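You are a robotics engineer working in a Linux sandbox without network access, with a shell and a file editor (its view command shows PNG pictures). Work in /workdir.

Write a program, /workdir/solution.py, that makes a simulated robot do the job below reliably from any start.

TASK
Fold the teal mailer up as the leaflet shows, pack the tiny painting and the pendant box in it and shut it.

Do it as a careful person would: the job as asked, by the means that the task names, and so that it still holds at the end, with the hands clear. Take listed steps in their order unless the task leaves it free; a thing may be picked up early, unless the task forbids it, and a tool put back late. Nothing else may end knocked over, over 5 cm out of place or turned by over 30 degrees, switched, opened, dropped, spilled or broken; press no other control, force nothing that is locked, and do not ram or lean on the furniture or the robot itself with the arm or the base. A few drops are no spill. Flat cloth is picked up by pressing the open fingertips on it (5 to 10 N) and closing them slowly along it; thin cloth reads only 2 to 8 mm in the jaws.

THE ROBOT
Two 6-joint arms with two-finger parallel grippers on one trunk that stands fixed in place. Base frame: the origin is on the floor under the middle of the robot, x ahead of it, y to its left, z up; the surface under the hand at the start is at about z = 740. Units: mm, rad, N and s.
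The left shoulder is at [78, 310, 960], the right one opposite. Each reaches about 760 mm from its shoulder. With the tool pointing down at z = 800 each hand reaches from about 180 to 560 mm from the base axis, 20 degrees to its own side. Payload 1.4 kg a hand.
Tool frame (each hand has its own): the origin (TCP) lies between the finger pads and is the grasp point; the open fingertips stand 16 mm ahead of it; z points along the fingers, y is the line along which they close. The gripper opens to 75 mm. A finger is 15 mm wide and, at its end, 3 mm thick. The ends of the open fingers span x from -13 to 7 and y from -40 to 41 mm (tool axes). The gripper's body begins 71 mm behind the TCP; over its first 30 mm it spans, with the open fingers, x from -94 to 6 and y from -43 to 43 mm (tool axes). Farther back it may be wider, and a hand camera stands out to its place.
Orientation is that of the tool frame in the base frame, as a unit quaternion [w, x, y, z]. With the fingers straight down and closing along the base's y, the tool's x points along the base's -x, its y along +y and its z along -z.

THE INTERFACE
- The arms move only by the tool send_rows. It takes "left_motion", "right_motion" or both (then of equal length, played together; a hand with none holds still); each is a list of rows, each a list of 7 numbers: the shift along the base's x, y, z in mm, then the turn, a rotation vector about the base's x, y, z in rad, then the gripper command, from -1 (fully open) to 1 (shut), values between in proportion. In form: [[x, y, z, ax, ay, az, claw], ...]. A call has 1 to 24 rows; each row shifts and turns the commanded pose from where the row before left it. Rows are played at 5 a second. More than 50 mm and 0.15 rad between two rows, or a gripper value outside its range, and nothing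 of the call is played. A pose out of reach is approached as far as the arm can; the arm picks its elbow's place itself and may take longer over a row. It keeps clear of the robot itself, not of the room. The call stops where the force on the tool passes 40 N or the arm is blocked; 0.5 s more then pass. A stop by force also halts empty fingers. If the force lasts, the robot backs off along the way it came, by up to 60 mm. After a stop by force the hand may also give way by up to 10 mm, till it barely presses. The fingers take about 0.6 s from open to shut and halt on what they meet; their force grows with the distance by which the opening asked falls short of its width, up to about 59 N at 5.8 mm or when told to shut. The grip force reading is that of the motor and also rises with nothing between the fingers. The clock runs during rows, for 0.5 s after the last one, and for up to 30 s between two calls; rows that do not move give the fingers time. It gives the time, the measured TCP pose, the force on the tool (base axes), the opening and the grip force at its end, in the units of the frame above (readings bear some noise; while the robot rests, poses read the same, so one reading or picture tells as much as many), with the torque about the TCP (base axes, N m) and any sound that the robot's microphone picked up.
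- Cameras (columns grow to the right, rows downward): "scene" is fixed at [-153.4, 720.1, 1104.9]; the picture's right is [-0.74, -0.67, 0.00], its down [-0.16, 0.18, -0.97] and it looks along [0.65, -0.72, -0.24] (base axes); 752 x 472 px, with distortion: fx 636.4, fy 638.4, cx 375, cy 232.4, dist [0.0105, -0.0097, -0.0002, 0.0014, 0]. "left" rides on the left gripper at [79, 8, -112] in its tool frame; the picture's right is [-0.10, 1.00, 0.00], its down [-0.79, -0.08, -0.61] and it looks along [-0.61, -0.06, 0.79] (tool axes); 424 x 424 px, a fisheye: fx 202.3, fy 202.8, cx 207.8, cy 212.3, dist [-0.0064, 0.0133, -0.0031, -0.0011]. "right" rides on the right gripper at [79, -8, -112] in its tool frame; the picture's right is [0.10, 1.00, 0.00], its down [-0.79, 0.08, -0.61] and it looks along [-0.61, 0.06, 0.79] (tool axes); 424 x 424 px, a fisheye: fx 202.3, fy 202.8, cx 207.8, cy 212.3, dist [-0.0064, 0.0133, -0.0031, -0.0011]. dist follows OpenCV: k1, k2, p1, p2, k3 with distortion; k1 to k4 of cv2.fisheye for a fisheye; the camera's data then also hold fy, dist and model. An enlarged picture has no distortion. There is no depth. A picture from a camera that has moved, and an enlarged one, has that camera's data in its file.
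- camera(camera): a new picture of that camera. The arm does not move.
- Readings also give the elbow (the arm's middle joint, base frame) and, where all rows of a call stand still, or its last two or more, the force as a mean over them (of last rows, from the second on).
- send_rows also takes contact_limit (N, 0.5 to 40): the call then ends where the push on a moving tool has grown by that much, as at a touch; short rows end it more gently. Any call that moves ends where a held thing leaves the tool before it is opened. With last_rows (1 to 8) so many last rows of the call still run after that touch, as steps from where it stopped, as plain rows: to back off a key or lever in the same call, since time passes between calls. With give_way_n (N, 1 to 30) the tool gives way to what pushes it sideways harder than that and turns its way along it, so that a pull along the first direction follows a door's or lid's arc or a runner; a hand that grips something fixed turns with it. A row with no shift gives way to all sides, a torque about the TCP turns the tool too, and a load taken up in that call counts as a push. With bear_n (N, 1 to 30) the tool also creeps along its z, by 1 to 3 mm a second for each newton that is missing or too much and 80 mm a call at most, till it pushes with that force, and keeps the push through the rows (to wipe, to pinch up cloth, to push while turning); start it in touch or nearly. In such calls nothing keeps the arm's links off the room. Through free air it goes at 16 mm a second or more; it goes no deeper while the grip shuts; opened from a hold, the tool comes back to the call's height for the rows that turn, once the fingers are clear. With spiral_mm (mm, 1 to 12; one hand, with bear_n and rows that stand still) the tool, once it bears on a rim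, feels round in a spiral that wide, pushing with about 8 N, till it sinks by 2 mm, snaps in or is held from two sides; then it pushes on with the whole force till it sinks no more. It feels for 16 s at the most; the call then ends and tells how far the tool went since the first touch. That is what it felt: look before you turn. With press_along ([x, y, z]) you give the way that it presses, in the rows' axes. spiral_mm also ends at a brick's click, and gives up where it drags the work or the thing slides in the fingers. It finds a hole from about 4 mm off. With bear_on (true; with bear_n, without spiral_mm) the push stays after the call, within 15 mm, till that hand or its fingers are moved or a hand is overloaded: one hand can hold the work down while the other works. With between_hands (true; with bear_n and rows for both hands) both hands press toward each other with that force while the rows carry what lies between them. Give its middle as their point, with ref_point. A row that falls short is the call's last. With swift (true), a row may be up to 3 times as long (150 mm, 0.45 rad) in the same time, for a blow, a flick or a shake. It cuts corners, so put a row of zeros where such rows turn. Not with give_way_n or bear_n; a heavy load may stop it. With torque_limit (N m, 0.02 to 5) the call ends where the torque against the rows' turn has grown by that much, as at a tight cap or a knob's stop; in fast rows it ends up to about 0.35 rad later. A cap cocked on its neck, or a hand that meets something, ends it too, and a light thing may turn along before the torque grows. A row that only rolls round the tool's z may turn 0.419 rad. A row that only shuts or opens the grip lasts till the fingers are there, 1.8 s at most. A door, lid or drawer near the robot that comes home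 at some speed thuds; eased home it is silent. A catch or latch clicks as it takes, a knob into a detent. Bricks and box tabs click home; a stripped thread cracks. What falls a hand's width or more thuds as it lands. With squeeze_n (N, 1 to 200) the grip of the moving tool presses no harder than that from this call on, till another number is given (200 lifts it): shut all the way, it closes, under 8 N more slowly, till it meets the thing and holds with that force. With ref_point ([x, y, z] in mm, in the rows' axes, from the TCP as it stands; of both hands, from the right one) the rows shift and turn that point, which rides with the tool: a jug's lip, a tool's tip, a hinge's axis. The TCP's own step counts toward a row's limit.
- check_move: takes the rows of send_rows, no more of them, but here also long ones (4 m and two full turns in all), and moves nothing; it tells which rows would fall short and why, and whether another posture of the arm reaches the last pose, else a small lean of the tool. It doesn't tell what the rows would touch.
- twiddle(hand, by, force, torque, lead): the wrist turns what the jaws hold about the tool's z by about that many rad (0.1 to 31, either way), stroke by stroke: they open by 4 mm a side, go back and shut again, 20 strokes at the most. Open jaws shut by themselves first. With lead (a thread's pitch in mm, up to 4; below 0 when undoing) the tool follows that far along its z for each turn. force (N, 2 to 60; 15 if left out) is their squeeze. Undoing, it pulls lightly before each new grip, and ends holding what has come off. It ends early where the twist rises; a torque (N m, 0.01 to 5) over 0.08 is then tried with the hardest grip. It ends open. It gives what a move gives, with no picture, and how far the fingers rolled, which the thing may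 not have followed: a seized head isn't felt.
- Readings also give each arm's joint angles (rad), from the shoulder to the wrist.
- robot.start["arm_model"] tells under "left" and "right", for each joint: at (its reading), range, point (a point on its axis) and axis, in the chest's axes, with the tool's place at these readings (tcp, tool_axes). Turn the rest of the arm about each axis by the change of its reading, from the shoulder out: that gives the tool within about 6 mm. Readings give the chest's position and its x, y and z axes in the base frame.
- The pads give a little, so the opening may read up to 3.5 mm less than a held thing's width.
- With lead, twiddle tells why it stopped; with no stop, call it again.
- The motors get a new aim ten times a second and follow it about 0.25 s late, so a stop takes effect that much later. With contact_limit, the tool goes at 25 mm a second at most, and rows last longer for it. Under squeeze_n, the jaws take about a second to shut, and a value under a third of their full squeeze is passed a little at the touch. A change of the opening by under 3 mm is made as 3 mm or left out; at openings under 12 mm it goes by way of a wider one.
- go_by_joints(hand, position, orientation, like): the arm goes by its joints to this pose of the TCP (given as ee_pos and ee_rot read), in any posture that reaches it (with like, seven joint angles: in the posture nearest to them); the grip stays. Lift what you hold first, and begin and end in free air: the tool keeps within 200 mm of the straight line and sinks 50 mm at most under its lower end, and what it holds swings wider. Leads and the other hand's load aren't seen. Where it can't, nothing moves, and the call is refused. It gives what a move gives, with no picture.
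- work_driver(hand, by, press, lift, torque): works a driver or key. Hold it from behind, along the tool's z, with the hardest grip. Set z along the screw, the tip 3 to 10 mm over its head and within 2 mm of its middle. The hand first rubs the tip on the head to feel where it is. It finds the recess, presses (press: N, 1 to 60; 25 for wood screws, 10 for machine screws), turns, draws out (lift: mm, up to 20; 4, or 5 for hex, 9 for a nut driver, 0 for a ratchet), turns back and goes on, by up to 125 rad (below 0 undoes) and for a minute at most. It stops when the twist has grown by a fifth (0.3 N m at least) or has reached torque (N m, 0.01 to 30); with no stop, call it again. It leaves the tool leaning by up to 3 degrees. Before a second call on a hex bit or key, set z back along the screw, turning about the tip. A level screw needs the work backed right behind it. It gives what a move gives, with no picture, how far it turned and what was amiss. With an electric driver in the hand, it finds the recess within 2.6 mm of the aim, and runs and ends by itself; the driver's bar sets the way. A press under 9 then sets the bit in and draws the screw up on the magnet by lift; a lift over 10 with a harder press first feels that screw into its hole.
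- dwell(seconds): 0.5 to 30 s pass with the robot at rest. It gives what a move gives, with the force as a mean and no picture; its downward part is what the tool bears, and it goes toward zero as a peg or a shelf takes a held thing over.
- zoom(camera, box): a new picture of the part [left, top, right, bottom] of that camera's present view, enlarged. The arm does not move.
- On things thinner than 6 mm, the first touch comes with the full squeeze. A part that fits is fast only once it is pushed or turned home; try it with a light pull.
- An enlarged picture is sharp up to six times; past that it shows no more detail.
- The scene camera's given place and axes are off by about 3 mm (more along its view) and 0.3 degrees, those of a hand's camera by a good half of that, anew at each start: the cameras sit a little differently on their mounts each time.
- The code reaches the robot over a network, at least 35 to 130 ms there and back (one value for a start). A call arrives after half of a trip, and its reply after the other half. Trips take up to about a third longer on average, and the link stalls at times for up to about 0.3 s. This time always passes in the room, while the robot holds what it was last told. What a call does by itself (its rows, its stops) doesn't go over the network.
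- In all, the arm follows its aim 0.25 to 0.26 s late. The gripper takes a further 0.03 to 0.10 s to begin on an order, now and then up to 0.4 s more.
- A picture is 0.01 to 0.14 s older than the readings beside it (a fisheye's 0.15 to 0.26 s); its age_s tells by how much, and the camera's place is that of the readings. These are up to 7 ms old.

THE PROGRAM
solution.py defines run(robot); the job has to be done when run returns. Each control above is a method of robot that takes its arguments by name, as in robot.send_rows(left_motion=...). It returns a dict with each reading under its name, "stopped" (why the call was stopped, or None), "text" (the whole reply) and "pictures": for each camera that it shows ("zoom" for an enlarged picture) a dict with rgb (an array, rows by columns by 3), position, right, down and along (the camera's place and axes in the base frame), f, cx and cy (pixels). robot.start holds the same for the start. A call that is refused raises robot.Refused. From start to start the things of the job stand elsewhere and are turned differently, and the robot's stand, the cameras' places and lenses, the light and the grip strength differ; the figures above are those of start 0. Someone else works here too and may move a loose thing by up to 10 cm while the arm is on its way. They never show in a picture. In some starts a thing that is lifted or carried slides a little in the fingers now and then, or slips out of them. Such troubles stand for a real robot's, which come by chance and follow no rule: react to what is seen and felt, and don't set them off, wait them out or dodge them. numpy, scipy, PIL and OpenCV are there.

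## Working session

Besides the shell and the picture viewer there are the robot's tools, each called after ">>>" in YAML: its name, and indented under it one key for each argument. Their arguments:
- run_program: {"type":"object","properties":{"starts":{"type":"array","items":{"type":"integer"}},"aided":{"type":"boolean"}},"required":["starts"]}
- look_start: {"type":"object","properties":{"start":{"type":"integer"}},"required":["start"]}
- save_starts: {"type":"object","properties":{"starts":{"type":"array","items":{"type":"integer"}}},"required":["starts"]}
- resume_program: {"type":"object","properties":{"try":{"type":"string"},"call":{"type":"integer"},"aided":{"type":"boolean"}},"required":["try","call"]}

Start 0 reads:
time: 0.0
left_ee_pos: [353.2, 487.4, 951.8]
left_ee_rot: [0.003, -0.007, 1.0, 0.006]
left_wrist_force: [0.7, -0.1, 0.5]
left_moment: [-0.03, 0.02, 0.01]
left_gripper_width: 75.0
left_grasp_force: 0.1
left_joint angles: [-0.506, 0.433, 0.0, 1.407, 1.29, 1.578, -0.492]
left_elbow: [175.1, 363.0, 1200.1]
right_ee_pos: [294.1, -557.6, 953.0]
right_ee_rot: [0.002, 0.006, 1.0, -0.005]
right_wrist_force: [0.3, 0.5, 0.3]
right_moment: [0.0, -0.01, -0.01]
right_gripper_width: 75.0
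right_grasp_force: 0.0
right_joint angles: [-0.745, 0.408, 0.0, 1.438, 1.285, 1.576, -0.733]
right_elbow: [152.1, -384.8, 1201.8]
chest position: [0.1, -0.1, 959.9]
chest axes: [[1.0, -0.0004, 0.0], [0.0004, 1.0, 0.0], [0.0, 0.0, 1.0]]
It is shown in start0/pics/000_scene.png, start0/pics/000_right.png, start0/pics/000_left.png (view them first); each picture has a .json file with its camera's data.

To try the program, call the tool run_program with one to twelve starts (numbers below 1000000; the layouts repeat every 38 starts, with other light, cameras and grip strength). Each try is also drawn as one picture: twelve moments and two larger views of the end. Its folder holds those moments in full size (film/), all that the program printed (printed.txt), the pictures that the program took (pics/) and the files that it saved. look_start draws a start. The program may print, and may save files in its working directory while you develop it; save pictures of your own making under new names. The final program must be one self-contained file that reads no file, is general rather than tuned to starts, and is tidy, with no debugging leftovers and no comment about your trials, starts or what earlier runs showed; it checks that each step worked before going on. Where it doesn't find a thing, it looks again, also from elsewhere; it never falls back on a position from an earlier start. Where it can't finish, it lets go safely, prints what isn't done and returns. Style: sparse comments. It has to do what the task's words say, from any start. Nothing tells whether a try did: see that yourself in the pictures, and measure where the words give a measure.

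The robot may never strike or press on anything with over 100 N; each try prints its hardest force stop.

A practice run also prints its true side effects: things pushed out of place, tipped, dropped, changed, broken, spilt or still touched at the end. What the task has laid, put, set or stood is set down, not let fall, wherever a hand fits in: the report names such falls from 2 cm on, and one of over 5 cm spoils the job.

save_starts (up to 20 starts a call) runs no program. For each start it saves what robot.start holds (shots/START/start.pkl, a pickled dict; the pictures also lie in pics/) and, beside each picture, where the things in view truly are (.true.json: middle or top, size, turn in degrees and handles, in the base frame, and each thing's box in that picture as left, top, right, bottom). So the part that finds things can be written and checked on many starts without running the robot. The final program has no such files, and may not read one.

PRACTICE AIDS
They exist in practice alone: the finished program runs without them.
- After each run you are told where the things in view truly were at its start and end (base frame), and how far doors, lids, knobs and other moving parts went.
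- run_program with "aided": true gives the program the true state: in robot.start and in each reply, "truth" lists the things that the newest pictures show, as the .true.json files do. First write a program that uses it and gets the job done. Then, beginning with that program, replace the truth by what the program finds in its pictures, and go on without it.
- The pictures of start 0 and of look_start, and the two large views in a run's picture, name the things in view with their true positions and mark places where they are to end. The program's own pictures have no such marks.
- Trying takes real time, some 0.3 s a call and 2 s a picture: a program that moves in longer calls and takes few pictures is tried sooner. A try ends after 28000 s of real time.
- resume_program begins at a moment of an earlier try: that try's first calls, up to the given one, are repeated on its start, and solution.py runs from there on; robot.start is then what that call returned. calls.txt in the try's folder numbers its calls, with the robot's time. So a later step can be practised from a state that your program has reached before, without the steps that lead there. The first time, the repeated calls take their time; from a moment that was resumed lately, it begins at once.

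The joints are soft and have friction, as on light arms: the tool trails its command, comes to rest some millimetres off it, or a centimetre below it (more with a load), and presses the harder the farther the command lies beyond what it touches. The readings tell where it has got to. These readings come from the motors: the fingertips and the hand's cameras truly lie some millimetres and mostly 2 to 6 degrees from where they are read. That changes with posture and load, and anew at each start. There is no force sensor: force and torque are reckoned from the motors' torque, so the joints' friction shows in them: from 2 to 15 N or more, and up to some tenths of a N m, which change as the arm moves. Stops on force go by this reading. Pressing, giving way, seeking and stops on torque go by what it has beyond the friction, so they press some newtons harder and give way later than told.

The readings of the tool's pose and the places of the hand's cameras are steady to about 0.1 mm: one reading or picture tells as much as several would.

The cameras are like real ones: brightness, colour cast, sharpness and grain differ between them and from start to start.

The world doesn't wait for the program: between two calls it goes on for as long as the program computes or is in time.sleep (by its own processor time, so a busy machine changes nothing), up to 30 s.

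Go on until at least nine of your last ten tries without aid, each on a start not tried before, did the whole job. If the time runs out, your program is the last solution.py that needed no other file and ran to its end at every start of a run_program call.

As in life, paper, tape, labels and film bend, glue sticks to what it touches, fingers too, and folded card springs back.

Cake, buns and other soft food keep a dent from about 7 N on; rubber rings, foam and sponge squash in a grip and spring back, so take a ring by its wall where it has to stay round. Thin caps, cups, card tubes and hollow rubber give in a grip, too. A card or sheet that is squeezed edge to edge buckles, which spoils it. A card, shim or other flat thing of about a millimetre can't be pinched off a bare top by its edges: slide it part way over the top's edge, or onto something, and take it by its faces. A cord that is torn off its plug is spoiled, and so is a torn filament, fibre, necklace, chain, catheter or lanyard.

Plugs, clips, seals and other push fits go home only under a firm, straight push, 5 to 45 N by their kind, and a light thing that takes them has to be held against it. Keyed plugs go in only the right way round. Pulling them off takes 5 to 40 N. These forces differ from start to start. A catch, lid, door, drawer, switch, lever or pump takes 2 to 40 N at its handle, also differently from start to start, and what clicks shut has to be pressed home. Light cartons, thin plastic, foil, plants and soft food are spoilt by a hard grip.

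```bash
cd /workdir; ls -laR . | head -50; cat start0/pics/*.json; nproc; free -g; python3 -V
```

```text
.:
total 16
drwxr-xr-x  4 agent agent 4096 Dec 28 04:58 .
drwxr-xr-x 22 root  root  4096 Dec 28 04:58 ..
drwxr-xr-x  2 agent agent 4096 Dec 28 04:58 pics
drwxr-xr-x  3 agent agent 4096 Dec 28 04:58 start0

./pics:
total 8
drwxr-xr-x 2 agent agent 4096 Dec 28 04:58 .
drwxr-xr-x 4 agent agent 4096 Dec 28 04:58 ..

./start0:
total 12
drwxr-xr-x 3 agent agent 4096 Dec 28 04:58 .
drwxr-xr-x 4 agent agent 4096 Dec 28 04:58 ..
drwxr-xr-x 2 agent agent 4096 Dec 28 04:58 pics

./start0/pics:
total 936
drwxr-xr-x 2 agent agent   4096 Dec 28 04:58 .
drwxr-xr-x 3 agent agent   4096 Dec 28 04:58 ..
-rw-r--r-- 1 agent agent    275 Jan  1  1970 000_left.json
-rw-r--r-- 1 agent agent 252637 Jan  1  1970 000_left.png
-rw-r--r-- 1 agent agent    273 Jan  1  1970 000_right.json
-rw-r--r-- 1 agent agent 224539 Jan  1  1970 000_right.png
-rw-r--r-- 1 agent agent    277 Jan  1  1970 000_scene.json
-rw-r--r-- 1 agent agent 455086 Jan  1  1970 000_scene.png
{"position": [273.5, 492.4, 1064.0], "right": [0.0817, 0.9966, 0.0124], "down": [0.7834, -0.0719, 0.6174], "along": [0.6162, -0.0407, -0.7865], "f": 202.3, "cx": 207.8, "cy": 212.3, "fy": 202.8, "dist": [-0.0064, 0.0133, -0.0031, -0.0011], "model": "fisheye", "age_s": 0.178}{"position": [214.5, -562.9, 1064.4], "right": [-0.0867, 0.9962, -0.0116], "down": [0.786, 0.0755, 0.6135], "along": [0.612, 0.0441, -0.7896], "f": 202.3, "cx": 207.8, "cy": 212.3, "fy": 202.8, "dist": [-0.0064, 0.0133, -0.0031, -0.0011], "model": "fisheye", "age_s": 0.19}{"position": [-153.4, 720.1, 1104.9], "right": [-0.7432, -0.6691, 0.0], "down": [-0.1583, 0.1759, -0.9716], "along": [0.6501, -0.7221, -0.2367], "f": 636.4, "cx": 375.0, "cy": 232.4, "fy": 638.4, "dist":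 [0.0105, -0.0097, -0.0002, 0.0014, 0], "model": "radial", "age_s": 0.025}2
               total        used        free      shared  buff/cache   available
Mem:               3           0           3           0           0           3
Swap:              0           0           0
Python 3.13.15
```

View /workdir/start0/pics/000_scene.png

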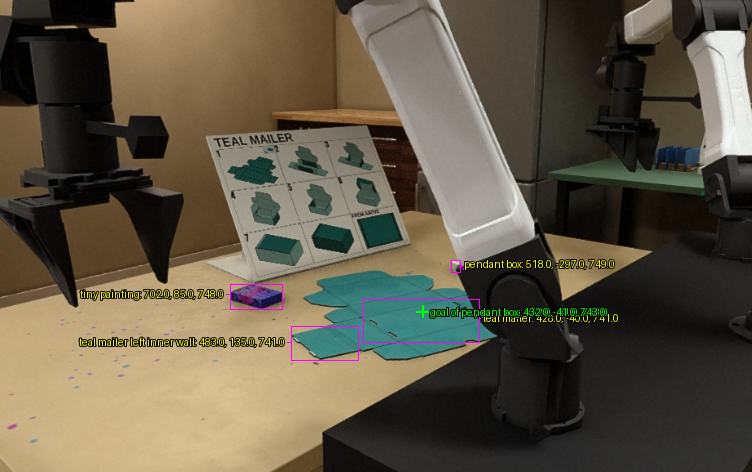

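View /workdir/start0/pics/000_right.png

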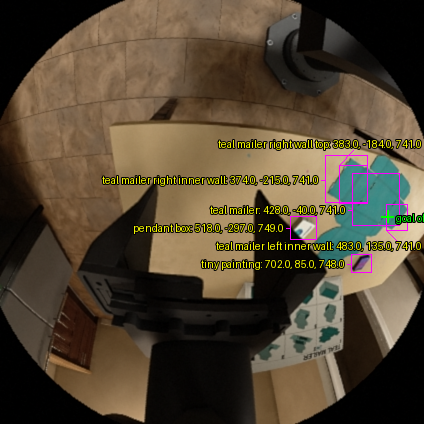

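View /workdir/start0/pics/000_left.png

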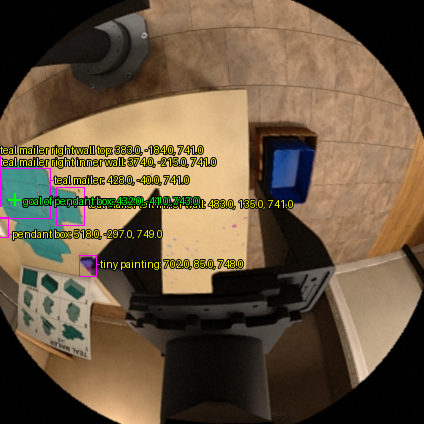

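>>> save_starts:
  starts: [0,1,2,3,4,5,6,7,8,9,10,11,12,13,14,15,16,17,18,19]

```text
shots/0: start.pkl, pics/000_scene.true.json, pics/000_right.true.json, pics/000_left.true.json
shots/1: start.pkl, pics/000_scene.true.json, pics/000_right.true.json, pics/000_left.true.json
shots/2: start.pkl, pics/000_scene.true.json, pics/000_right.true.json, pics/000_left.true.json
shots/3: start.pkl, pics/000_scene.true.json, pics/000_right.true.json, pics/000_left.true.json
shots/4: start.pkl, pics/000_scene.true.json, pics/000_right.true.json, pics/000_left.true.json
shots/5: start.pkl, pics/000_scene.true.json, pics/000_right.true.json, pics/000_left.true.json
shots/6: start.pkl, pics/000_scene.true.json, pics/000_right.true.json, pics/000_left.true.json
shots/7: start.pkl, pics/000_scene.true.json, pics/000_right.true.json, pics/000_left.true.json
shots/8: start.pkl, pics/000_scene.true.json, pics/000_right.true.json, pics/000_left.true.json
shots/9: start.pkl, pics/000_scene.true.json, pics/000_right.true.json, pics/000_left.true.json
shots/10: start.pkl, pics/000_scene.true.json, pics/000_right.true.json, pics/000_left.true.json
shots/11: start.pkl, pics/000_scene.true.json, pics/000_right.true.json, pics/000_left.true.json
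shots/12: start.pkl, pics/000_scene.true.json, pics/000_right.true.json, pics/000_left.true.json
shots/13: start.pkl, pics/000_scene.true.json, pics/000_right.true.json, pics/000_left.true.json
shots/14: start.pkl, pics/000_scene.true.json, pics/000_right.true.json, pics/000_left.true.json
shots/15: start.pkl, pics/000_scene.true.json, pics/000_right.true.json, pics/000_left.true.json
shots/16: start.pkl, pics/000_scene.true.json, pics/000_right.true.json, pics/000_left.true.json
shots/17: start.pkl, pics/000_scene.true.json, pics/000_right.true.json, pics/000_left.true.json
shots/18: start.pkl, pics/000_scene.true.json, pics/000_right.true.json, pics/000_left.true.json
shots/19: start.pkl, pics/000_scene.true.json, pics/000_right.true.json, pics/000_left.true.json
```

>>> look_start:
  start: 1

```text
time: 0.0
left_ee_pos: [341.1, 200.0, 951.1]
left_ee_rot: [0.001, 0.005, 1.0, 0.004]
left_wrist_force: [0.6, -0.5, 0.3]
left_moment: [0.01, 0.01, 0.01]
left_gripper_width: 74.9
left_grasp_force: 0.0
left_joint angles: [0.304, 0.265, 0.0, 1.639, 1.237, 1.58, 0.293]
left_elbow: [144.9, 273.0, 1214.9]
right_ee_pos: [261.6, -73.1, 977.5]
right_ee_rot: [0.001, -0.007, 1.0, 0.001]
right_wrist_force: [0.0, -0.3, 0.0]
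right_moment: [0.03, -0.03, -0.02]
right_gripper_width: 74.9
right_grasp_force: 0.0
right_joint angles: [0.747, 0.237, 0.0, 1.569, 1.333, 1.571, 0.733]
right_elbow: [120.0, -244.2, 1217.0]
chest position: [0.1, -0.1, 960.0]
chest axes: [[1.0, -0.0004, 0.0], [0.0004, 1.0, 0.0], [0.0, 0.0, 1.0]]
pictures: runs/002_start1/pics/000_scene.png, runs/002_start1/pics/000_right.png, runs/002_start1/pics/000_left.png
```

```bash
cd /workdir; cat shots/0/pics/000_scene.true.json; echo; cat shots/0/pics/000_right.true.json; echo; python3 -c "
import pickle
d=pickle.load(open('shots/0/start.pkl','rb'))
for k,v in d.items():
    if k=='pictures':
        for c,p in v.items(): print(c,{a:(b if a!='rgb' else b.shape) for a,b in p.items()})
    else: print(k,':',v)
"; pip list 2>/dev/null
```

```text
{"time_s": 0.0, "things": [{"name": "teal mailer", "centre": [428.0, -40.0, 741.0], "size": [176.0, 108.0, 3.0], "yaw": -107.0, "tilt": 0, "foot_top_z": [740.0, 743.0], "box": [363, 299, 479, 342]}, {"name": "tiny painting", "centre": [702.0, 85.0, 748.0], "size": [76.0, 51.0, 17.0], "yaw": -174.0, "tilt": 0, "foot_top_z": [740.0, 757.0], "box": [230, 284, 282, 309]}, {"name": "teal mailer inside", "top": [432.0, -41.0, 743.0], "size": [132.0, 81.0], "yaw": -107.0}, {"name": "pendant box", "centre": [518.0, -297.0, 749.0], "size": [70.0, 48.0, 18.0], "yaw": 158.0, "tilt": 0, "foot_top_z": [740.0, 758.0], "box": [451, 260, 460, 272]}, {"name": "teal mailer right inner wall", "centre": [374.0, -215.0, 741.0], "handles": [[367.0, -235.0, 741.0]], "moves": "turns", "axis": [-0.95, 0.3, 0.0], "pivot": [382.0, -187.0, 741.0], "now": 0.0, "shut_open": [90.0, 0.0]}, {"name": "teal mailer left inner wall", "centre": [483.0, 135.0, 741.0], "handles": [[489.0, 155.0, 741.0]], "moves": "turns", "axis":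 [0.95, -0.3, 0.0], "pivot": [474.0, 107.0, 741.0], "now": 0.0, "shut_open": [90.0, 0.0], "box": [291, 326, 358, 360]}, {"name": "teal mailer right wall top", "centre": [383.0, -184.0, 741.0], "moves": "turns", "axis": [-0.95, 0.3, 0.0], "pivot": [384.0, -181.0, 741.0], "now": 0.0, "shut_open": [90.0, 0.0]}]}
{"time_s": 0.0, "things": [{"name": "teal mailer", "centre": [428.0, -40.0, 741.0], "size": [176.0, 108.0, 3.0], "yaw": -107.0, "tilt": 0, "foot_top_z": [740.0, 743.0], "box": [352, 173, 399, 225]}, {"name": "tiny painting", "centre": [702.0, 85.0, 748.0], "size": [76.0, 51.0, 17.0], "yaw": -174.0, "tilt": 0, "foot_top_z": [740.0, 757.0], "box": [351, 254, 371, 272]}, {"name": "teal mailer inside", "top": [432.0, -41.0, 743.0], "size": [132.0, 81.0], "yaw": -107.0}, {"name": "pendant box", "centre": [518.0, -297.0, 749.0], "size": [70.0, 48.0, 18.0], "yaw": 158.0, "tilt": 0, "foot_top_z": [740.0, 758.0], "box": [290, 216, 316, 239]}, {"name": "teal mailer right inner wall", "centre": [374.0, -215.0, 741.0], "handles": [[367.0, -235.0, 741.0]], "moves": "turns", "axis": [-0.95, 0.3, 0.0], "pivot": [382.0, -187.0, 741.0], "now": 0.0, "shut_open": [90.0, 0.0], "box": [325, 155, 367, 202]}, {"name": "teal mailer left inner wall", "centre": [483.0, 135.0, 741.0], "handles": [[489.0, 155.0, 741.0]], "moves": "turns", "axis": [0.95, -0.3, 0.0], "pivot": [474.0, 107.0, 741.0], "now": 0.0, "shut_open": [90.0, 0.0], "box": [386, 204, 407, 230]}, {"name": "teal mailer right wall top", "centre": [383.0, -184.0, 741.0], "moves": "turns", "axis": [-0.95, 0.3, 0.0], "pivot": [384.0, -181.0, 741.0], "now": 0.0, "shut_open": [90.0, 0.0], "box": [339, 165, 367, 203]}]}
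stopped : None
text : time: 0.0
left_ee_pos: [353.2, 487.4, 951.8]
left_ee_rot: [0.003, -0.007, 1.0, 0.006]
left_wrist_force: [0.7, -0.1, 0.5]
left_moment: [-0.03, 0.02, 0.01]
left_gripper_width: 75.0
left_grasp_force: 0.1
left_joint angles: [-0.506, 0.433, 0.0, 1.407, 1.29, 1.578, -0.492]
left_elbow: [175.1, 363.0, 1200.1]
right_ee_pos: [294.1, -557.6, 953.0]
right_ee_rot: [0.002, 0.006, 1.0, -0.005]
right_wrist_force: [0.3, 0.5, 0.3]
right_moment: [0.0, -0.01, -0.01]
right_gripper_width: 75.0
right_grasp_force: 0.0
right_joint angles: [-0.745, 0.408, 0.0, 1.438, 1.285, 1.576, -0.733]
right_elbow: [152.1, -384.8, 1201.8]
chest position: [0.1, -0.1, 959.9]
chest axes: [[1.0, -0.0004, 0.0], [0.0004, 1.0, 0.0], [0.0, 0.0, 1.0]]
time : 0.0
left_ee_pos : [353.2, 487.4, 951.8]
left_ee_rot : [0.003, -0.007, 1.0, 0.006]
left_wrist_force : [0.7, -0.1, 0.5]
left_moment : [-0.03, 0.02, 0.01]
left_gripper_width : 75.0
left_grasp_force : 0.1
left_joint angles : [-0.506, 0.433, 0.0, 1.407, 1.29, 1.578, -0.492]
left_elbow : [175.1, 363.0, 1200.1]
right_ee_pos : [294.1, -557.6, 953.0]
right_ee_rot : [0.002, 0.006, 1.0, -0.005]
right_wrist_force : [0.3, 0.5, 0.3]
right_moment : [0.0, -0.01, -0.01]
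right_gripper_width : 75.0
right_grasp_force : 0.0
right_joint angles : [-0.745, 0.408, 0.0, 1.438, 1.285, 1.576, -0.733]
right_elbow : [152.1, -384.8, 1201.8]
chest position : [0.1, -0.1, 959.9]
chest axes : [[1.0, -0.0004, 0.0], [0.0004, 1.0, 0.0], [0.0, 0.0, 1.0]]
scene {'position': array([-153.4,  720.1, 1104.9]), 'right': array([-0.7432, -0.6691,  0.    ]), 'down': array([-0.1583,  0.1759, -0.9716]), 'along': array([ 0.6501, -0.7221, -0.2367]), 'f': 636.4, 'cx': 375.0, 'cy': 232.4, 'fy': 638.4, 'dist': array([ 0.0105, -0.0097, -0.0002,  0.0014,  0.    ]), 'model': 'radial', 'age_s': 0.025, 'rgb': (472, 752, 3)}
right {'position': array([ 214.5, -562.9, 1064.4]), 'right': array([-0.0867,  0.9962, -0.0116]), 'down': array([0.786 , 0.0755, 0.6135]), 'along': array([ 0.612 ,  0.0441, -0.7896]), 'f': 202.3, 'cx': 207.8, 'cy': 212.3, 'fy': 202.8, 'dist': array([-0.0064,  0.0133, -0.0031, -0.0011]), 'model': 'fisheye', 'age_s': 0.19, 'rgb': (424, 424, 3)}
left {'position': array([ 273.5,  492.4, 1064. ]), 'right': array([0.0817, 0.9966, 0.0124]), 'down': array([ 0.7834, -0.0719,  0.6174]), 'along': array([ 0.6162, -0.0407, -0.7865]), 'f': 202.3, 'cx': 207.8, 'cy': 212.3, 'fy': 202.8, 'dist': array([-0.0064,  0.0133, -0.0031, -0.0011]), 'model': 'fisheye', 'age_s': 0.178, 'rgb': (424, 424, 3)}
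arm_model : {'left': {'at': [-0.50667, 0.43302, 0.0, 1.40656, 1.28927, 1.57813, -0.49166], 'range': [[-2.58309, 3.01942], [-1.53589, 2.05949], [0.0, 0.0], [0.03491, 3.05433], [-1.53589, 1.53589], [0.03491, 3.10669], [-2.05949, 2.05949]], 'point': [[60.0, 300.0, -40.9], [77.5, 309.7, 0.0], [77.5, 309.7, 0.0], [174.4, 363.4, 239.6], [394.8, 485.8, 232.4], [430.2, 505.4, 158.9], [395.9, 486.7, 123.1]], 'axis': [[0.0, 0.0, -1.0], [-0.4852, 0.8744, 0.0], [0.0, 0.0, 0.0], [-0.4852, 0.8744, 0.0], [-0.4852, 0.8744, 0.0], [0.8743, 0.4852, 0.0127], [-0.0075, -0.0126, 0.9999]], 'slides': [False, False, False, False, False, False, False], 'tcp': [352.9, 487.7, -8.2], 'tool_axes': [[-0.9999, -0.0149, -0.0077], [-0.015, 0.9998, 0.0125], [0.0075, 0.0126, -0.9999]]}, 'right': {'at': [-0.74526, 0.40893, 0.0, 1.43798, 1.28526, 1.5769, -0.73374], 'range': [[-2.58309, 3.01942], [-1.53589, 2.05949], [0.0, 0.0], [0.03491, 3.05433], [-1.53589, 1.53589], [0.03491, 3.10669], [-2.05949, 2.05949]], 'point': [[60.0, -300.0, -40.9], [74.7, -313.5, 0.0], [74.7, -313.5, 0.0], [151.9, -384.7, 242.2], [337.1, -555.7, 233.2], [366.6, -582.9, 159.5], [337.7, -556.5, 123.9]], 'axis': [[0.0, 0.0, 1.0], [0.6782, 0.7349, 0.0], [0.0, 0.0, 0.0], [0.6782, 0.7349, 0.0], [0.6782, 0.7349, 0.0], [-0.7349, 0.6781, -0.0094], [0.0028, -0.0108, -0.9999]], 'slides': [False, False, False, False, False, False, False], 'tcp': [294.1, -557.5, -7.2], 'tool_axes': [[-0.9999, 0.0115, -0.0029], [0.0115, 0.9999, -0.0108], [0.0028, -0.0108, -0.9999]]}}
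```

View /workdir/runs/002_start1/pics/000_scene.png

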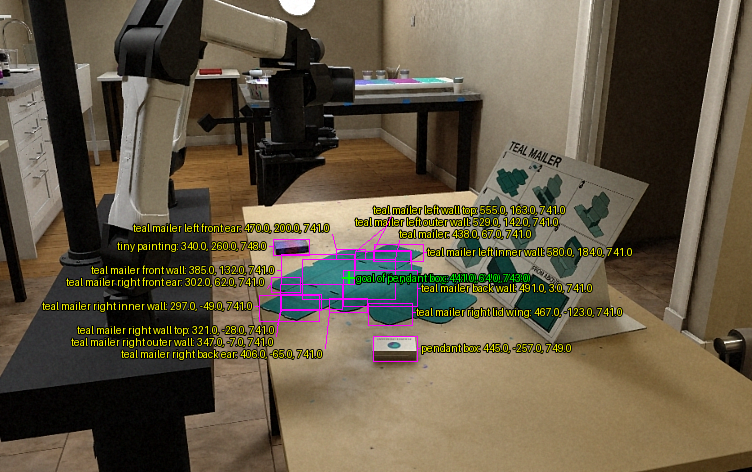

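>>> save_starts:
  starts: [20,21,22,23,24,25,26,27,28,29,30,31,32,33,34,35,36,37]

```text
shots/20: start.pkl, pics/000_scene.true.json, pics/000_right.true.json, pics/000_left.true.json
shots/21: start.pkl, pics/000_scene.true.json, pics/000_right.true.json, pics/000_left.true.json
shots/22: start.pkl, pics/000_scene.true.json, pics/000_right.true.json, pics/000_left.true.json
shots/23: start.pkl, pics/000_scene.true.json, pics/000_right.true.json, pics/000_left.true.json
shots/24: start.pkl, pics/000_scene.true.json, pics/000_right.true.json, pics/000_left.true.json
shots/25: start.pkl, pics/000_scene.true.json, pics/000_right.true.json, pics/000_left.true.json
shots/26: start.pkl, pics/000_scene.true.json, pics/000_right.true.json, pics/000_left.true.json
shots/27: start.pkl, pics/000_scene.true.json, pics/000_right.true.json, pics/000_left.true.json
shots/28: start.pkl, pics/000_scene.true.json, pics/000_right.true.json, pics/000_left.true.json
shots/29: start.pkl, pics/000_scene.true.json, pics/000_right.true.json, pics/000_left.true.json
shots/30: start.pkl, pics/000_scene.true.json, pics/000_right.true.json, pics/000_left.true.json
shots/31: start.pkl, pics/000_scene.true.json, pics/000_right.true.json, pics/000_left.true.json
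shots/32: start.pkl, pics/000_scene.true.json, pics/000_right.true.json, pics/000_left.true.json
shots/33: start.pkl, pics/000_scene.true.json, pics/000_right.true.json, pics/000_left.true.json
shots/34: start.pkl, pics/000_scene.true.json, pics/000_right.true.json, pics/000_left.true.json
shots/35: start.pkl, pics/000_scene.true.json, pics/000_right.true.json, pics/000_left.true.json
shots/36: start.pkl, pics/000_scene.true.json, pics/000_right.true.json, pics/000_left.true.json
shots/37: start.pkl, pics/000_scene.true.json, pics/000_right.true.json, pics/000_left.true.json
```

```bash
cd /workdir; cat > tab.py <<'E'
import json,pickle,numpy as np
def truth(s):
    T={}
    for c in ['scene','left','right']:
        for t in json.load(open(f'shots/{s}/pics/000_{c}.true.json'))['things']:
            T[t['name']]=t
    return T
if __name__=='__main__':
  names=set()
  for s in range(38):
    T=truth(s); names|=set(T)
    d=pickle.load(open(f'shots/{s}/start.pkl','rb'))
    f=lambda n:(T[n]['centre'],T[n]['size'],T[n]['yaw']) if n in T else None
    print(s,f('teal mailer'),f('tiny painting'),f('pendant box'),d['pictures']['scene']['position'])
  print(sorted(names))
E
python3 tab.py; python3 -c "
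from tab import *
for k,v in truth(1).items(): print(v)"
```

```text
0 ([428.0, -40.0, 741.0], [176.0, 108.0, 3.0], -107.0) ([702.0, 85.0, 748.0], [76.0, 51.0, 17.0], -174.0) ([518.0, -297.0, 749.0], [70.0, 48.0, 18.0], 158.0) [-153.4  720.1 1104.9]
1 ([438.0, 67.0, 741.0], [176.0, 108.0, 3.0], -141.0) ([340.0, 260.0, 748.0], [76.0, 51.0, 17.0], -179.0) ([445.0, -257.0, 749.0], [70.0, 48.0, 18.0], 166.0) [  195.1 -1141.6  1262.9]
2 ([420.0, 5.0, 741.0], [176.0, 108.0, 3.0], -67.0) ([626.0, 262.0, 748.0], [76.0, 51.0, 17.0], 44.0) ([632.0, -289.0, 749.0], [70.0, 48.0, 18.0], -134.0) [ -70.7 -705.9 1305.3]
3 ([418.0, -116.0, 741.0], [176.0, 108.0, 3.0], -83.0) ([629.0, 156.0, 748.0], [76.0, 51.0, 17.0], 89.0) ([468.0, -449.0, 749.0], [70.0, 48.0, 18.0], 163.0) [ -233.  -1050.4  1298.2]
4 ([418.0, -22.0, 741.0], [176.0, 108.0, 3.0], 141.0) ([344.0, 207.0, 748.0], [76.0, 51.0, 17.0], 21.0) ([411.0, -436.0, 749.0], [70.0, 48.0, 18.0], -134.0) [ -87.2 -848.3 1200.6]
5 ([424.0, -20.0, 741.0], [176.0, 108.0, 3.0], -95.0) ([520.0, 312.0, 748.0], [76.0, 51.0, 17.0], -130.0) ([666.0, -204.0, 749.0], [70.0, 48.0, 18.0], -121.0) [ 386.  -915.4 1191.6]
6 ([363.0, -11.0, 741.0], [176.0, 108.0, 3.0], 51.0) ([465.0, 251.0, 748.0], [76.0, 51.0, 17.0], -107.0) ([300.0, -279.0, 749.0], [70.0, 48.0, 18.0], -21.0) [ 122.6 1088.7 1403. ]
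7 ([406.0, -103.0, 741.0], [176.0, 108.0, 3.0], -49.0) ([404.0, 324.0, 748.0], [76.0, 51.0, 17.0], -96.0) ([404.0, -322.0, 749.0], [70.0, 48.0, 18.0], 126.0) [  33.  -785.3 1051. ]
8 ([407.0, -99.0, 741.0], [176.0, 108.0, 3.0], 28.0) ([565.0, 105.0, 748.0], [76.0, 51.0, 17.0], 172.0) ([519.0, -380.0, 749.0], [70.0, 48.0, 18.0], 65.0) [ 186.  -964.2 1117.7]
9 ([428.0, -56.0, 741.0], [176.0, 108.0, 3.0], -134.0) ([279.0, 111.0, 748.0], [76.0, 51.0, 17.0], -140.0) ([420.0, -343.0, 749.0], [70.0, 48.0, 18.0], 180.0) [  159.6 -1026.5  1048.8]
10 ([381.0, -182.0, 741.0], [176.0, 108.0, 3.0], -61.0) ([317.0, 139.0, 748.0], [76.0, 51.0, 17.0], 180.0) ([462.0, -487.0, 749.0], [70.0, 48.0, 18.0], 97.0) [ 203.8 1015.9 1275.7]
11 ([440.0, -125.0, 741.0], [176.0, 108.0, 3.0], -41.0) ([500.0, 202.0, 748.0], [76.0, 51.0, 17.0], -118.0) ([374.0, -328.0, 749.0], [70.0, 48.0, 18.0], -73.0) [  75.7  841.  1044.5]
12 ([459.0, -115.0, 741.0], [176.0, 108.0, 3.0], -79.0) ([585.0, 183.0, 748.0], [76.0, 51.0, 17.0], 168.0) ([661.0, -369.0, 749.0], [70.0, 48.0, 18.0], -34.0) [ -85.7 -802.6 1254.2]
13 ([362.0, -147.0, 741.0], [176.0, 108.0, 3.0], 35.0) ([460.0, 272.0, 748.0], [76.0, 51.0, 17.0], -127.0) ([520.0, -365.0, 749.0], [70.0, 48.0, 18.0], 177.0) [ 324.4  859.7 1084.6]
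14 ([494.0, 26.0, 741.0], [176.0, 108.0, 3.0], -179.0) ([358.0, 342.0, 748.0], [76.0, 51.0, 17.0], 168.0) ([413.0, -342.0, 749.0], [70.0, 48.0, 18.0], -75.0) [ -103.9 -1108.8  1298.1]
15 ([501.0, -78.0, 741.0], [176.0, 108.0, 3.0], 137.0) ([358.0, 242.0, 748.0], [76.0, 51.0, 17.0], -61.0) ([554.0, -369.0, 749.0], [70.0, 48.0, 18.0], 69.0) [ 296.2  794.5 1053.4]
16 ([449.0, -36.0, 741.0], [176.0, 108.0, 3.0], -144.0) ([431.0, 232.0, 748.0], [76.0, 51.0, 17.0], -17.0) ([391.0, -285.0, 749.0], [70.0, 48.0, 18.0], 169.0) [ 170.2  980.  1066.3]
17 ([474.0, 10.0, 741.0], [176.0, 108.0, 3.0], 104.0) ([431.0, 354.0, 748.0], [76.0, 51.0, 17.0], -124.0) ([442.0, -279.0, 749.0], [70.0, 48.0, 18.0], -39.0) [  318.2 -1271.1  1136. ]
18 ([389.0, 40.0, 741.0], [176.0, 108.0, 3.0], 30.0) ([535.0, 243.0, 748.0], [76.0, 51.0, 17.0], 178.0) ([477.0, -192.0, 749.0], [70.0, 48.0, 18.0], 113.0) [ 106.9 -857.3 1089.2]
19 ([461.0, 52.0, 741.0], [176.0, 108.0, 3.0], -104.0) ([654.0, 208.0, 748.0], [76.0, 51.0, 17.0], 37.0) ([522.0, -429.0, 749.0], [70.0, 48.0, 18.0], -135.0) [ 127.5 -884.5 1057.9]
20 ([387.0, 27.0, 741.0], [176.0, 108.0, 3.0], -67.0) ([432.0, 270.0, 748.0], [76.0, 51.0, 17.0], -173.0) ([278.0, -373.0, 749.0], [70.0, 48.0, 18.0], -75.0) [ 113.7 1109.5 1278.2]
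21 ([432.0, 40.0, 741.0], [176.0, 108.0, 3.0], 24.0) ([463.0, 359.0, 748.0], [76.0, 51.0, 17.0], -15.0) ([443.0, -210.0, 749.0], [70.0, 48.0, 18.0], -52.0) [ 228.4 1168.9 1394.8]
22 ([448.0, -176.0, 741.0], [176.0, 108.0, 3.0], -104.0) ([596.0, 81.0, 748.0], [76.0, 51.0, 17.0], 45.0) ([490.0, -508.0, 749.0], [70.0, 48.0, 18.0], 41.0) [-338.1  381.2 1181.7]
23 ([391.0, -23.0, 741.0], [176.0, 108.0, 3.0], -72.0) ([458.0, 227.0, 748.0], [76.0, 51.0, 17.0], 13.0) ([651.0, -365.0, 749.0], [70.0, 48.0, 18.0], -50.0) [ 290.5 -901.1 1051.8]
24 ([290.0, -112.0, 741.0], [176.0, 108.0, 3.0], -58.0) ([222.0, 292.0, 748.0], [76.0, 51.0, 17.0], -32.0) ([319.0, -427.0, 749.0], [70.0, 48.0, 18.0], 65.0) [8.0000e-01 8.1180e+02 1.2272e+03]
25 ([401.0, -151.0, 741.0], [176.0, 108.0, 3.0], -108.0) ([426.0, 115.0, 748.0], [76.0, 51.0, 17.0], -22.0) ([525.0, -406.0, 749.0], [70.0, 48.0, 18.0], 76.0) [ 266.2 -957.4 1194.2]
26 ([323.0, 46.0, 741.0], [176.0, 108.0, 3.0], 163.0) ([373.0, 245.0, 748.0], [76.0, 51.0, 17.0], 68.0) ([440.0, -325.0, 749.0], [70.0, 48.0, 18.0], 72.0) [  49.1 1058.5 1248.2]
27 ([550.0, 79.0, 741.0], [176.0, 108.0, 3.0], 47.0) ([580.0, 404.0, 748.0], [76.0, 51.0, 17.0], -61.0) ([597.0, -239.0, 749.0], [70.0, 48.0, 18.0], 179.0) [ 106.6  913.9 1113.9]
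28 ([279.0, -185.0, 741.0], [176.0, 108.0, 3.0], -59.0) ([272.0, 170.0, 748.0], [76.0, 51.0, 17.0], 117.0) ([352.0, -479.0, 749.0], [70.0, 48.0, 18.0], -45.0) [ 200.6 -152.9 1817.6]
29 ([464.0, -112.0, 741.0], [176.0, 108.0, 3.0], -43.0) ([485.0, 227.0, 748.0], [76.0, 51.0, 17.0], 114.0) ([326.0, -437.0, 749.0], [70.0, 48.0, 18.0], -50.0) [ -241.3 -1032.   1440.3]
30 ([329.0, -67.0, 741.0], [176.0, 108.0, 3.0], -97.0) ([477.0, 116.0, 748.0], [76.0, 51.0, 17.0], -10.0) ([334.0, -352.0, 749.0], [70.0, 48.0, 18.0], 144.0) [  -17.4 -1171.   1265.9]
31 ([479.0, -97.0, 741.0], [176.0, 108.0, 3.0], 20.0) ([520.0, 233.0, 748.0], [76.0, 51.0, 17.0], -143.0) ([556.0, -308.0, 749.0], [70.0, 48.0, 18.0], 3.0) [ 266.8  716.8 1173. ]
32 ([384.0, 7.0, 741.0], [176.0, 108.0, 3.0], 67.0) ([325.0, 269.0, 748.0], [76.0, 51.0, 17.0], 104.0) ([545.0, -235.0, 749.0], [70.0, 48.0, 18.0], 37.0) [ 167.4 -950.9 1077.8]
33 ([449.0, 62.0, 741.0], [176.0, 108.0, 3.0], -178.0) ([385.0, 452.0, 748.0], [76.0, 51.0, 17.0], -5.0) ([509.0, -282.0, 749.0], [70.0, 48.0, 18.0], 80.0) [ 100.9  907.1 1102.2]
34 ([401.0, 75.0, 741.0], [176.0, 108.0, 3.0], -55.0) ([531.0, 350.0, 748.0], [76.0, 51.0, 17.0], 144.0) ([407.0, -345.0, 749.0], [70.0, 48.0, 18.0], -87.0) [  191.4 -1189.   1214.3]
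35 ([433.0, -98.0, 741.0], [176.0, 108.0, 3.0], -98.0) ([570.0, 281.0, 748.0], [76.0, 51.0, 17.0], -144.0) ([600.0, -347.0, 749.0], [70.0, 48.0, 18.0], 155.0) [  16.4  798.4 1056.4]
36 ([367.0, -26.0, 741.0], [176.0, 108.0, 3.0], -112.0) ([445.0, 297.0, 748.0], [76.0, 51.0, 17.0], -33.0) ([361.0, -290.0, 749.0], [70.0, 48.0, 18.0], 80.0) [-139.4 -979.5 1405.7]
37 ([443.0, -59.0, 741.0], [176.0, 108.0, 3.0], 130.0) ([454.0, 265.0, 748.0], [76.0, 51.0, 17.0], 173.0) ([532.0, -321.0, 749.0], [70.0, 48.0, 18.0], -149.0) [  131.2 -1153.3  1163.2]
['pendant box', 'teal mailer', 'teal mailer back wall', 'teal mailer front wall', 'teal mailer inside', 'teal mailer left back ear', 'teal mailer left front ear', 'teal mailer left inner wall', 'teal mailer left lid wing', 'teal mailer left outer wall', 'teal mailer left wall top', 'teal mailer lid', 'teal mailer right back ear', 'teal mailer right front ear', 'teal mailer right inner wall', 'teal mailer right lid wing', 'teal mailer right outer wall', 'teal mailer right wall top', 'teal mailer tuck flap', 'tiny painting']
{'name': 'teal mailer', 'centre': [438.0, 67.0, 741.0], 'size': [176.0, 108.0, 3.0], 'yaw': -141.0, 'tilt': 0, 'foot_top_z': [740.0, 743.0], 'box': [227, 173, 296, 240]}
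{'name': 'tiny painting', 'centre': [340.0, 260.0, 748.0], 'size': [76.0, 51.0, 17.0], 'yaw': -179.0, 'tilt': 0, 'foot_top_z': [740.0, 757.0], 'box': [335, 177, 369, 212]}
{'name': 'teal mailer inside', 'top': [441.0, 64.0, 743.0], 'size': [132.0, 81.0], 'yaw': -141.0}
{'name': 'pendant box', 'centre': [445.0, -257.0, 749.0], 'size': [70.0, 48.0, 18.0], 'yaw': 166.0, 'tilt': 0, 'foot_top_z': [740.0, 758.0], 'box': [108, 180, 134, 214]}
{'name': 'teal mailer front wall', 'centre': [385.0, 132.0, 741.0], 'moves': 'turns', 'axis': [0.77, 0.63, 0.0], 'pivot': [404.0, 109.0, 741.0], 'now': 0.0, 'shut_open': [90.0, 0.0], 'box': [275, 161, 319, 232]}
{'name': 'teal mailer right inner wall', 'centre': [297.0, -49.0, 741.0], 'handles': [[280.0, -62.0, 741.0]], 'moves': 'turns', 'axis': [-0.63, 0.77, 0.0], 'pivot': [319.0, -30.0, 741.0], 'now': 0.0, 'shut_open': [90.0, 0.0], 'box': [196, 119, 261, 171]}
{'name': 'teal mailer left front ear', 'centre': [470.0, 200.0, 741.0], 'handles': [[487.0, 208.0, 741.0]], 'moves': 'turns', 'axis': [0.63, -0.77, 0.0], 'pivot': [450.0, 186.0, 741.0], 'now': -0.0, 'shut_open': [90.0, 0.0], 'box': [298, 223, 319, 242]}
{'name': 'teal mailer right wall top', 'centre': [321.0, -28.0, 741.0], 'moves': 'turns', 'axis': [-0.63, 0.77, 0.0], 'pivot': [324.0, -26.0, 741.0], 'now': 0.0, 'shut_open': [90.0, 0.0], 'box': [212, 145, 262, 174]}
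{'name': 'teal mailer right front ear', 'centre': [302.0, 62.0, 741.0], 'handles': [[290.0, 47.0, 741.0]], 'moves': 'turns', 'axis': [-0.63, 0.77, 0.0], 'pivot': [319.0, 79.0, 741.0], 'now': -0.0, 'shut_open': [90.0, 0.0], 'box': [268, 144, 301, 177]}
{'name': 'teal mailer right outer wall', 'centre': [347.0, -7.0, 741.0], 'moves': 'turns', 'axis': [-0.63, 0.77, 0.0], 'pivot': [370.0, 11.0, 741.0], 'now': -0.0, 'shut_open': [90.0, 0.0], 'box': [212, 146, 276, 197]}
{'name': 'teal mailer right back ear', 'centre': [406.0, -65.0, 741.0], 'handles': [[390.0, -74.0, 741.0]], 'moves': 'turns', 'axis': [-0.63, 0.77, 0.0], 'pivot': [426.0, -52.0, 741.0], 'now': 0.0, 'shut_open': [90.0, 0.0], 'box': [197, 180, 226, 208]}
{'name': 'teal mailer left outer wall', 'centre': [529.0, 142.0, 741.0], 'moves': 'turns', 'axis': [0.63, -0.77, 0.0], 'pivot': [506.0, 123.0, 741.0], 'now': -0.0, 'shut_open': [90.0, 0.0]}
{'name': 'teal mailer left wall top', 'centre': [555.0, 163.0, 741.0], 'moves': 'turns', 'axis': [0.63, -0.77, 0.0], 'pivot': [552.0, 161.0, 741.0], 'now': 0.0, 'shut_open': [90.0, 0.0]}
{'name': 'teal mailer right lid wing', 'centre': [467.0, -123.0, 741.0], 'handles': [[458.0, -145.0, 741.0]], 'moves': 'turns', 'axis': [-0.63, 0.77, 0.0], 'pivot': [482.0, -108.0, 741.0], 'now': 0.0, 'shut_open': [90.0, 0.0], 'box': [162, 203, 204, 228]}
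{'name': 'teal mailer left inner wall', 'centre': [580.0, 184.0, 741.0], 'handles': [[596.0, 197.0, 741.0]], 'moves': 'turns', 'axis': [0.63, -0.77, 0.0], 'pivot': [557.0, 165.0, 741.0], 'now': 0.0, 'shut_open': [90.0, 0.0]}
{'name': 'teal mailer back wall', 'centre': [491.0, 3.0, 741.0], 'moves': 'turns', 'axis': [-0.77, -0.63, 0.0], 'pivot': [472.0, 26.0, 741.0], 'now': -0.0, 'shut_open': [90.0, 0.0], 'box': [203, 197, 255, 256]}
```

```bash
cd /workdir; mkdir -p v; python3 -c "
import pickle,numpy as np
from PIL import Image,ImageDraw
for g in range(2):
  W=Image.new('RGB',(752*2,472*3))
  for i,s in enumerate(range(2+g*6,8+g*6)):
    d=pickle.load(open(f'shots/{s}/start.pkl','rb'))
    im=Image.fromarray(d['pictures']['scene']['rgb']); ImageDraw.Draw(im).text((5,5),str(s),fill='red')
    W.paste(im,(752*(i%2),472*(i//2)))
  W.save(f'v/m{g}.png')
"
cat > solution.py <<'E'
import numpy as np
from PIL import Image
def run(robot):
    r=robot.zoom(camera='scene',box=[195,115,420,290])
    print(r['text'])
    print({k:(v if k!='rgb' else v.shape) for k,v in r['pictures']['zoom'].items()})
    r=robot.zoom(camera='scene',box=[280,250,510,380])
    for t in robot.start.get('truth',[]): print(t)
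E
```

```text
(no output)
```

View /workdir/v/m0.png

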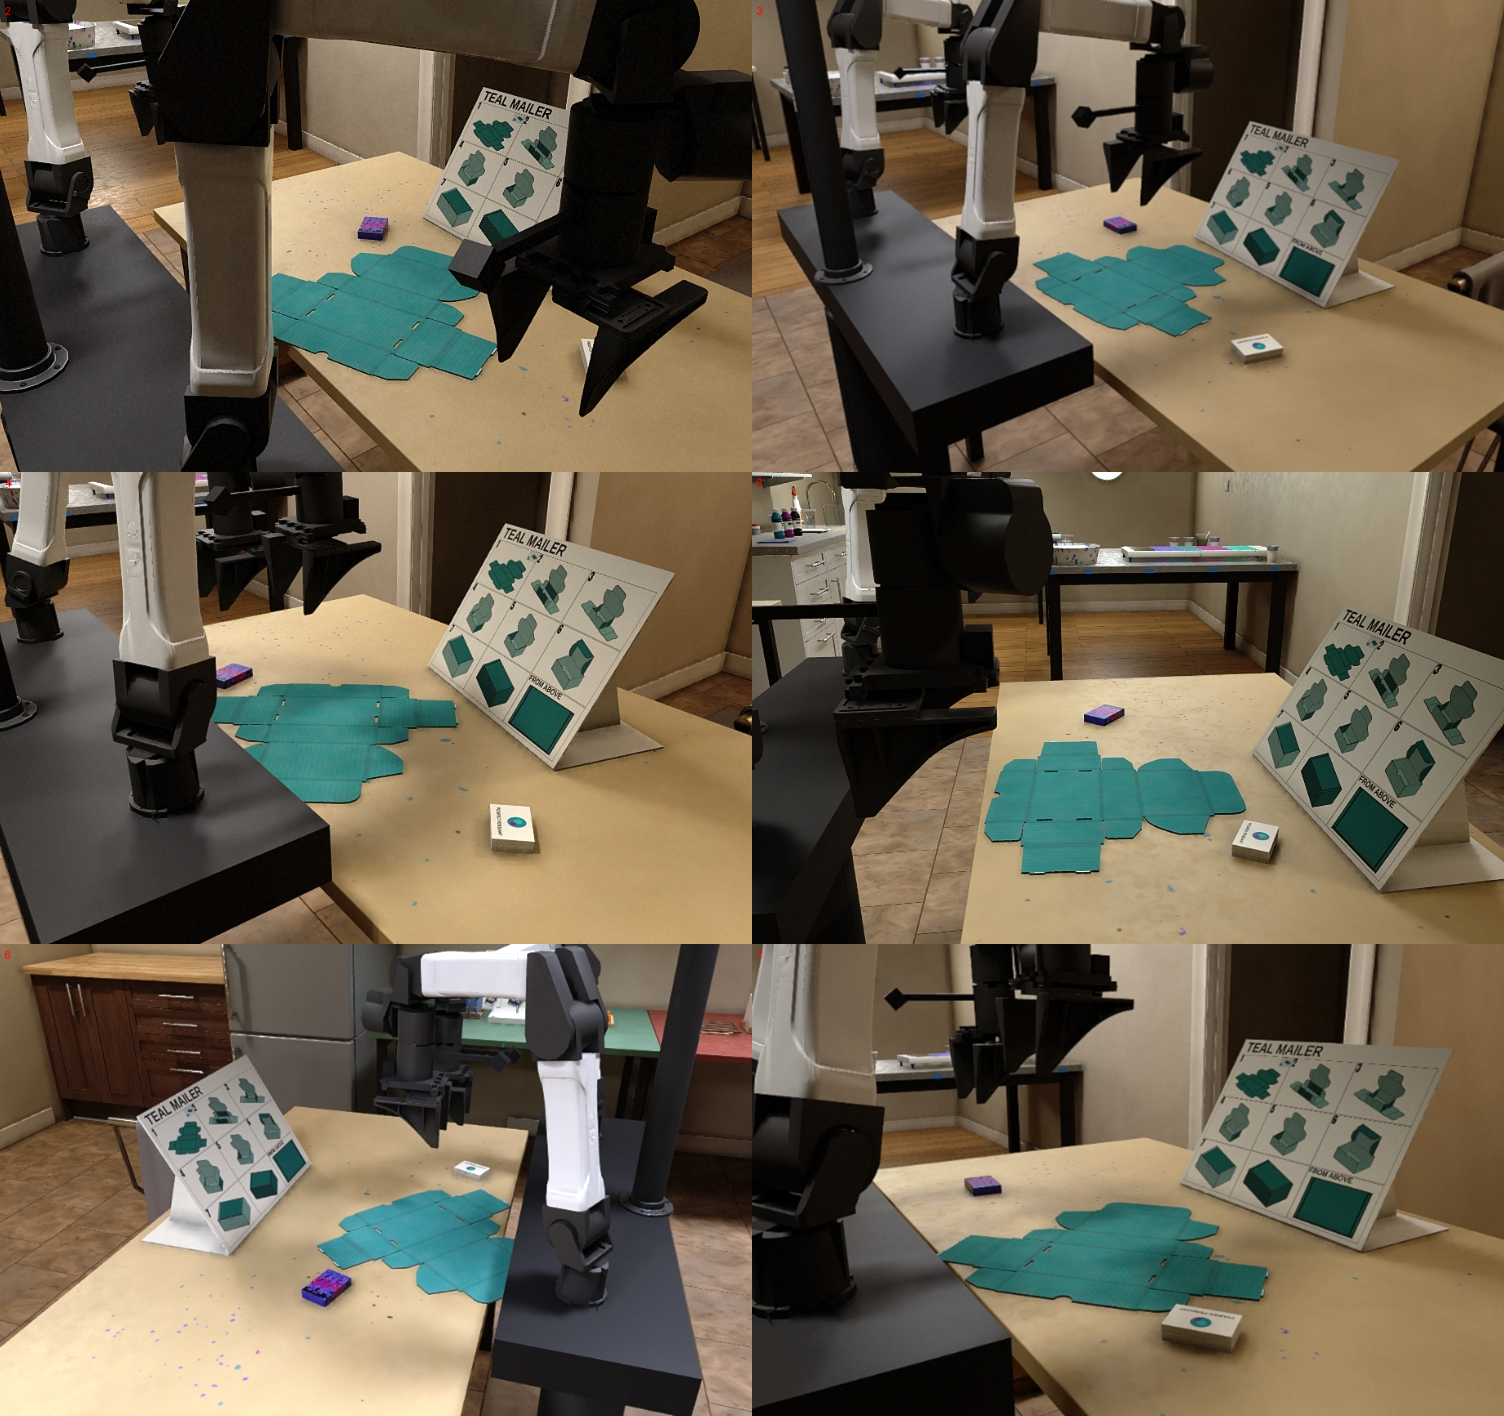

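>>> run_program:
  starts: [0]
  aided: true

```text
start 0: the program ran to its end; ended at 0 s after 2 calls; force stops 0; side effects: none; picture: runs/004_start0/film.png
truly, at the start (base frame, mm): teal mailer middle [428.0, -40.0, 741.0], turned -107.0 degrees; tiny painting middle [702.0, 85.0, 748.0], turned -174.0 degrees; teal mailer inside top [432.0, -41.0, 743.0], turned -107.0 degrees; pendant box middle [518.0, -297.0, 749.0], turned 158.0 degrees; teal mailer right inner wall middle [374.0, -215.0, 741.0], turned to 0.0 degrees (shut 90.0, open 0.0); teal mailer left inner wall middle [483.0, 135.0, 741.0], turned to 0.0 degrees (shut 90.0, open 0.0); teal mailer right wall top middle [383.0, -184.0, 741.0], turned to 0.0 degrees (shut 90.0, open 0.0)
truly, at the end (base frame, mm): teal mailer middle [428.0, -40.0, 741.0], turned -107.0 degrees; tiny painting middle [702.0, 85.0, 748.0], turned -174.0 degrees; teal mailer inside top [432.0, -41.0, 743.0], turned -107.0 degrees; pendant box middle [518.0, -297.0, 749.0], turned 158.0 degrees; teal mailer right inner wall middle [374.0, -215.0, 741.0], turned to 0.0 degrees (shut 90.0, open 0.0); teal mailer right wall top middle [383.0, -184.0, 741.0], turned to 0.0 degrees (shut 90.0, open 0.0); teal mailer left inner wall middle [483.0, 135.0, 741.0], turned to 0.0 degrees (shut 90.0, open 0.0)
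truly, parts that move: teal mailer right inner wall turns from 90 (shut) to 0 (open) degrees: 0 at the start, 0 to 0 on the way, 0 at the end; teal mailer left inner wall turns from 90 (shut) to 0 (open) degrees: 0 at the start, 0 to 0 on the way, 0 at the end; teal mailer right wall top turns from 90 (shut) to 0 (open) degrees: 0 at the start, 0 to 0 on the way, 0 at the end
2.70 times; it has an f, cx and cy of its own
{'position': array([-153.4,  720.1, 1104.9]), 'right': array([-0.7432, -0.6691,  0.    ]), 'down': array([-0.1583,  0.1759, -0.9716]), 'along': array([ 0.6501, -0.7221, -0.2367]), 'f': 1720.0, 'cx': 558.5, 'cy': 316.2, 'age_s': 0.052, 'rgb': (472, 752, 3)}
{'name': 'teal mailer', 'centre': [428.0, -40.0, 741.0], 'size': [176.0, 108.0, 3.0], 'yaw': -107.0, 'tilt': 0, 'foot_top_z': [740.0, 743.0]}
{'name': 'tiny painting', 'centre': [702.0, 85.0, 748.0], 'size': [76.0, 51.0, 17.0], 'yaw': -174.0, 'tilt': 0, 'foot_top_z': [740.0, 757.0]}
{'name': 'teal mailer inside', 'top': [432.0, -41.0, 743.0], 'size': [132.0, 81.0], 'yaw': -107.0}
{'name': 'pendant box', 'centre': [518.0, -297.0, 749.0], 'size': [70.0, 48.0, 18.0], 'yaw': 158.0, 'tilt': 0, 'foot_top_z': [740.0, 758.0]}
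{'name': 'teal mailer right inner wall', 'centre': [374.0, -215.0, 741.0], 'handles': [[367.0, -235.0, 741.0]], 'moves': 'turns', 'axis': [-0.95, 0.3, 0.0], 'pivot': [382.0, -187.0, 741.0], 'now': 0.0, 'shut_open': [90.0, 0.0]}
{'name': 'teal mailer left inner wall', 'centre': [483.0, 135.0, 741.0], 'handles': [[489.0, 155.0, 741.0]], 'moves': 'turns', 'axis': [0.95, -0.3, 0.0], 'pivot': [474.0, 107.0, 741.0], 'now': 0.0, 'shut_open': [90.0, 0.0]}
{'name': 'teal mailer right wall top', 'centre': [383.0, -184.0, 741.0], 'moves': 'turns', 'axis': [-0.95, 0.3, 0.0], 'pivot': [384.0, -181.0, 741.0], 'now': 0.0, 'shut_open': [90.0, 0.0]}
```

```bash
cd /workdir; ls -R runs/004_start0 | head -40; cat runs/004_start0/calls.txt
cat > solution.py <<'E'
import numpy as np
from PIL import Image
def run(robot):
    for b in ([480,125,740,420],[560,130,680,210],[640,170,752,250],[530,190,650,270],[620,230,740,330],[490,230,610,330],[540,270,660,370],[590,310,720,420],[220,260,500,410],[220,280,360,410],[360,280,500,380]):
        r=robot.zoom(camera='scene',box=b)
E
```

```text
runs/004_start0:
calls.txt
film
film.png
pics
printed.txt
solution.py

runs/004_start0/film:
00_0s.png
01_0s.png
02_0s.png
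03_0s.png
04_0s.png
05_0s.png
06_0s.png
07_0s.png
08_0s.png
09_0s.png
10_0s.png
11_0s.png

runs/004_start0/pics:
000_left.json
000_left.png
000_right.json
000_right.png
000_scene.json
000_scene.png
001_zoom.json
001_zoom.png
002_zoom.json
002_zoom.png
1 0.1 s zoom
2 0.1 s zoom
```

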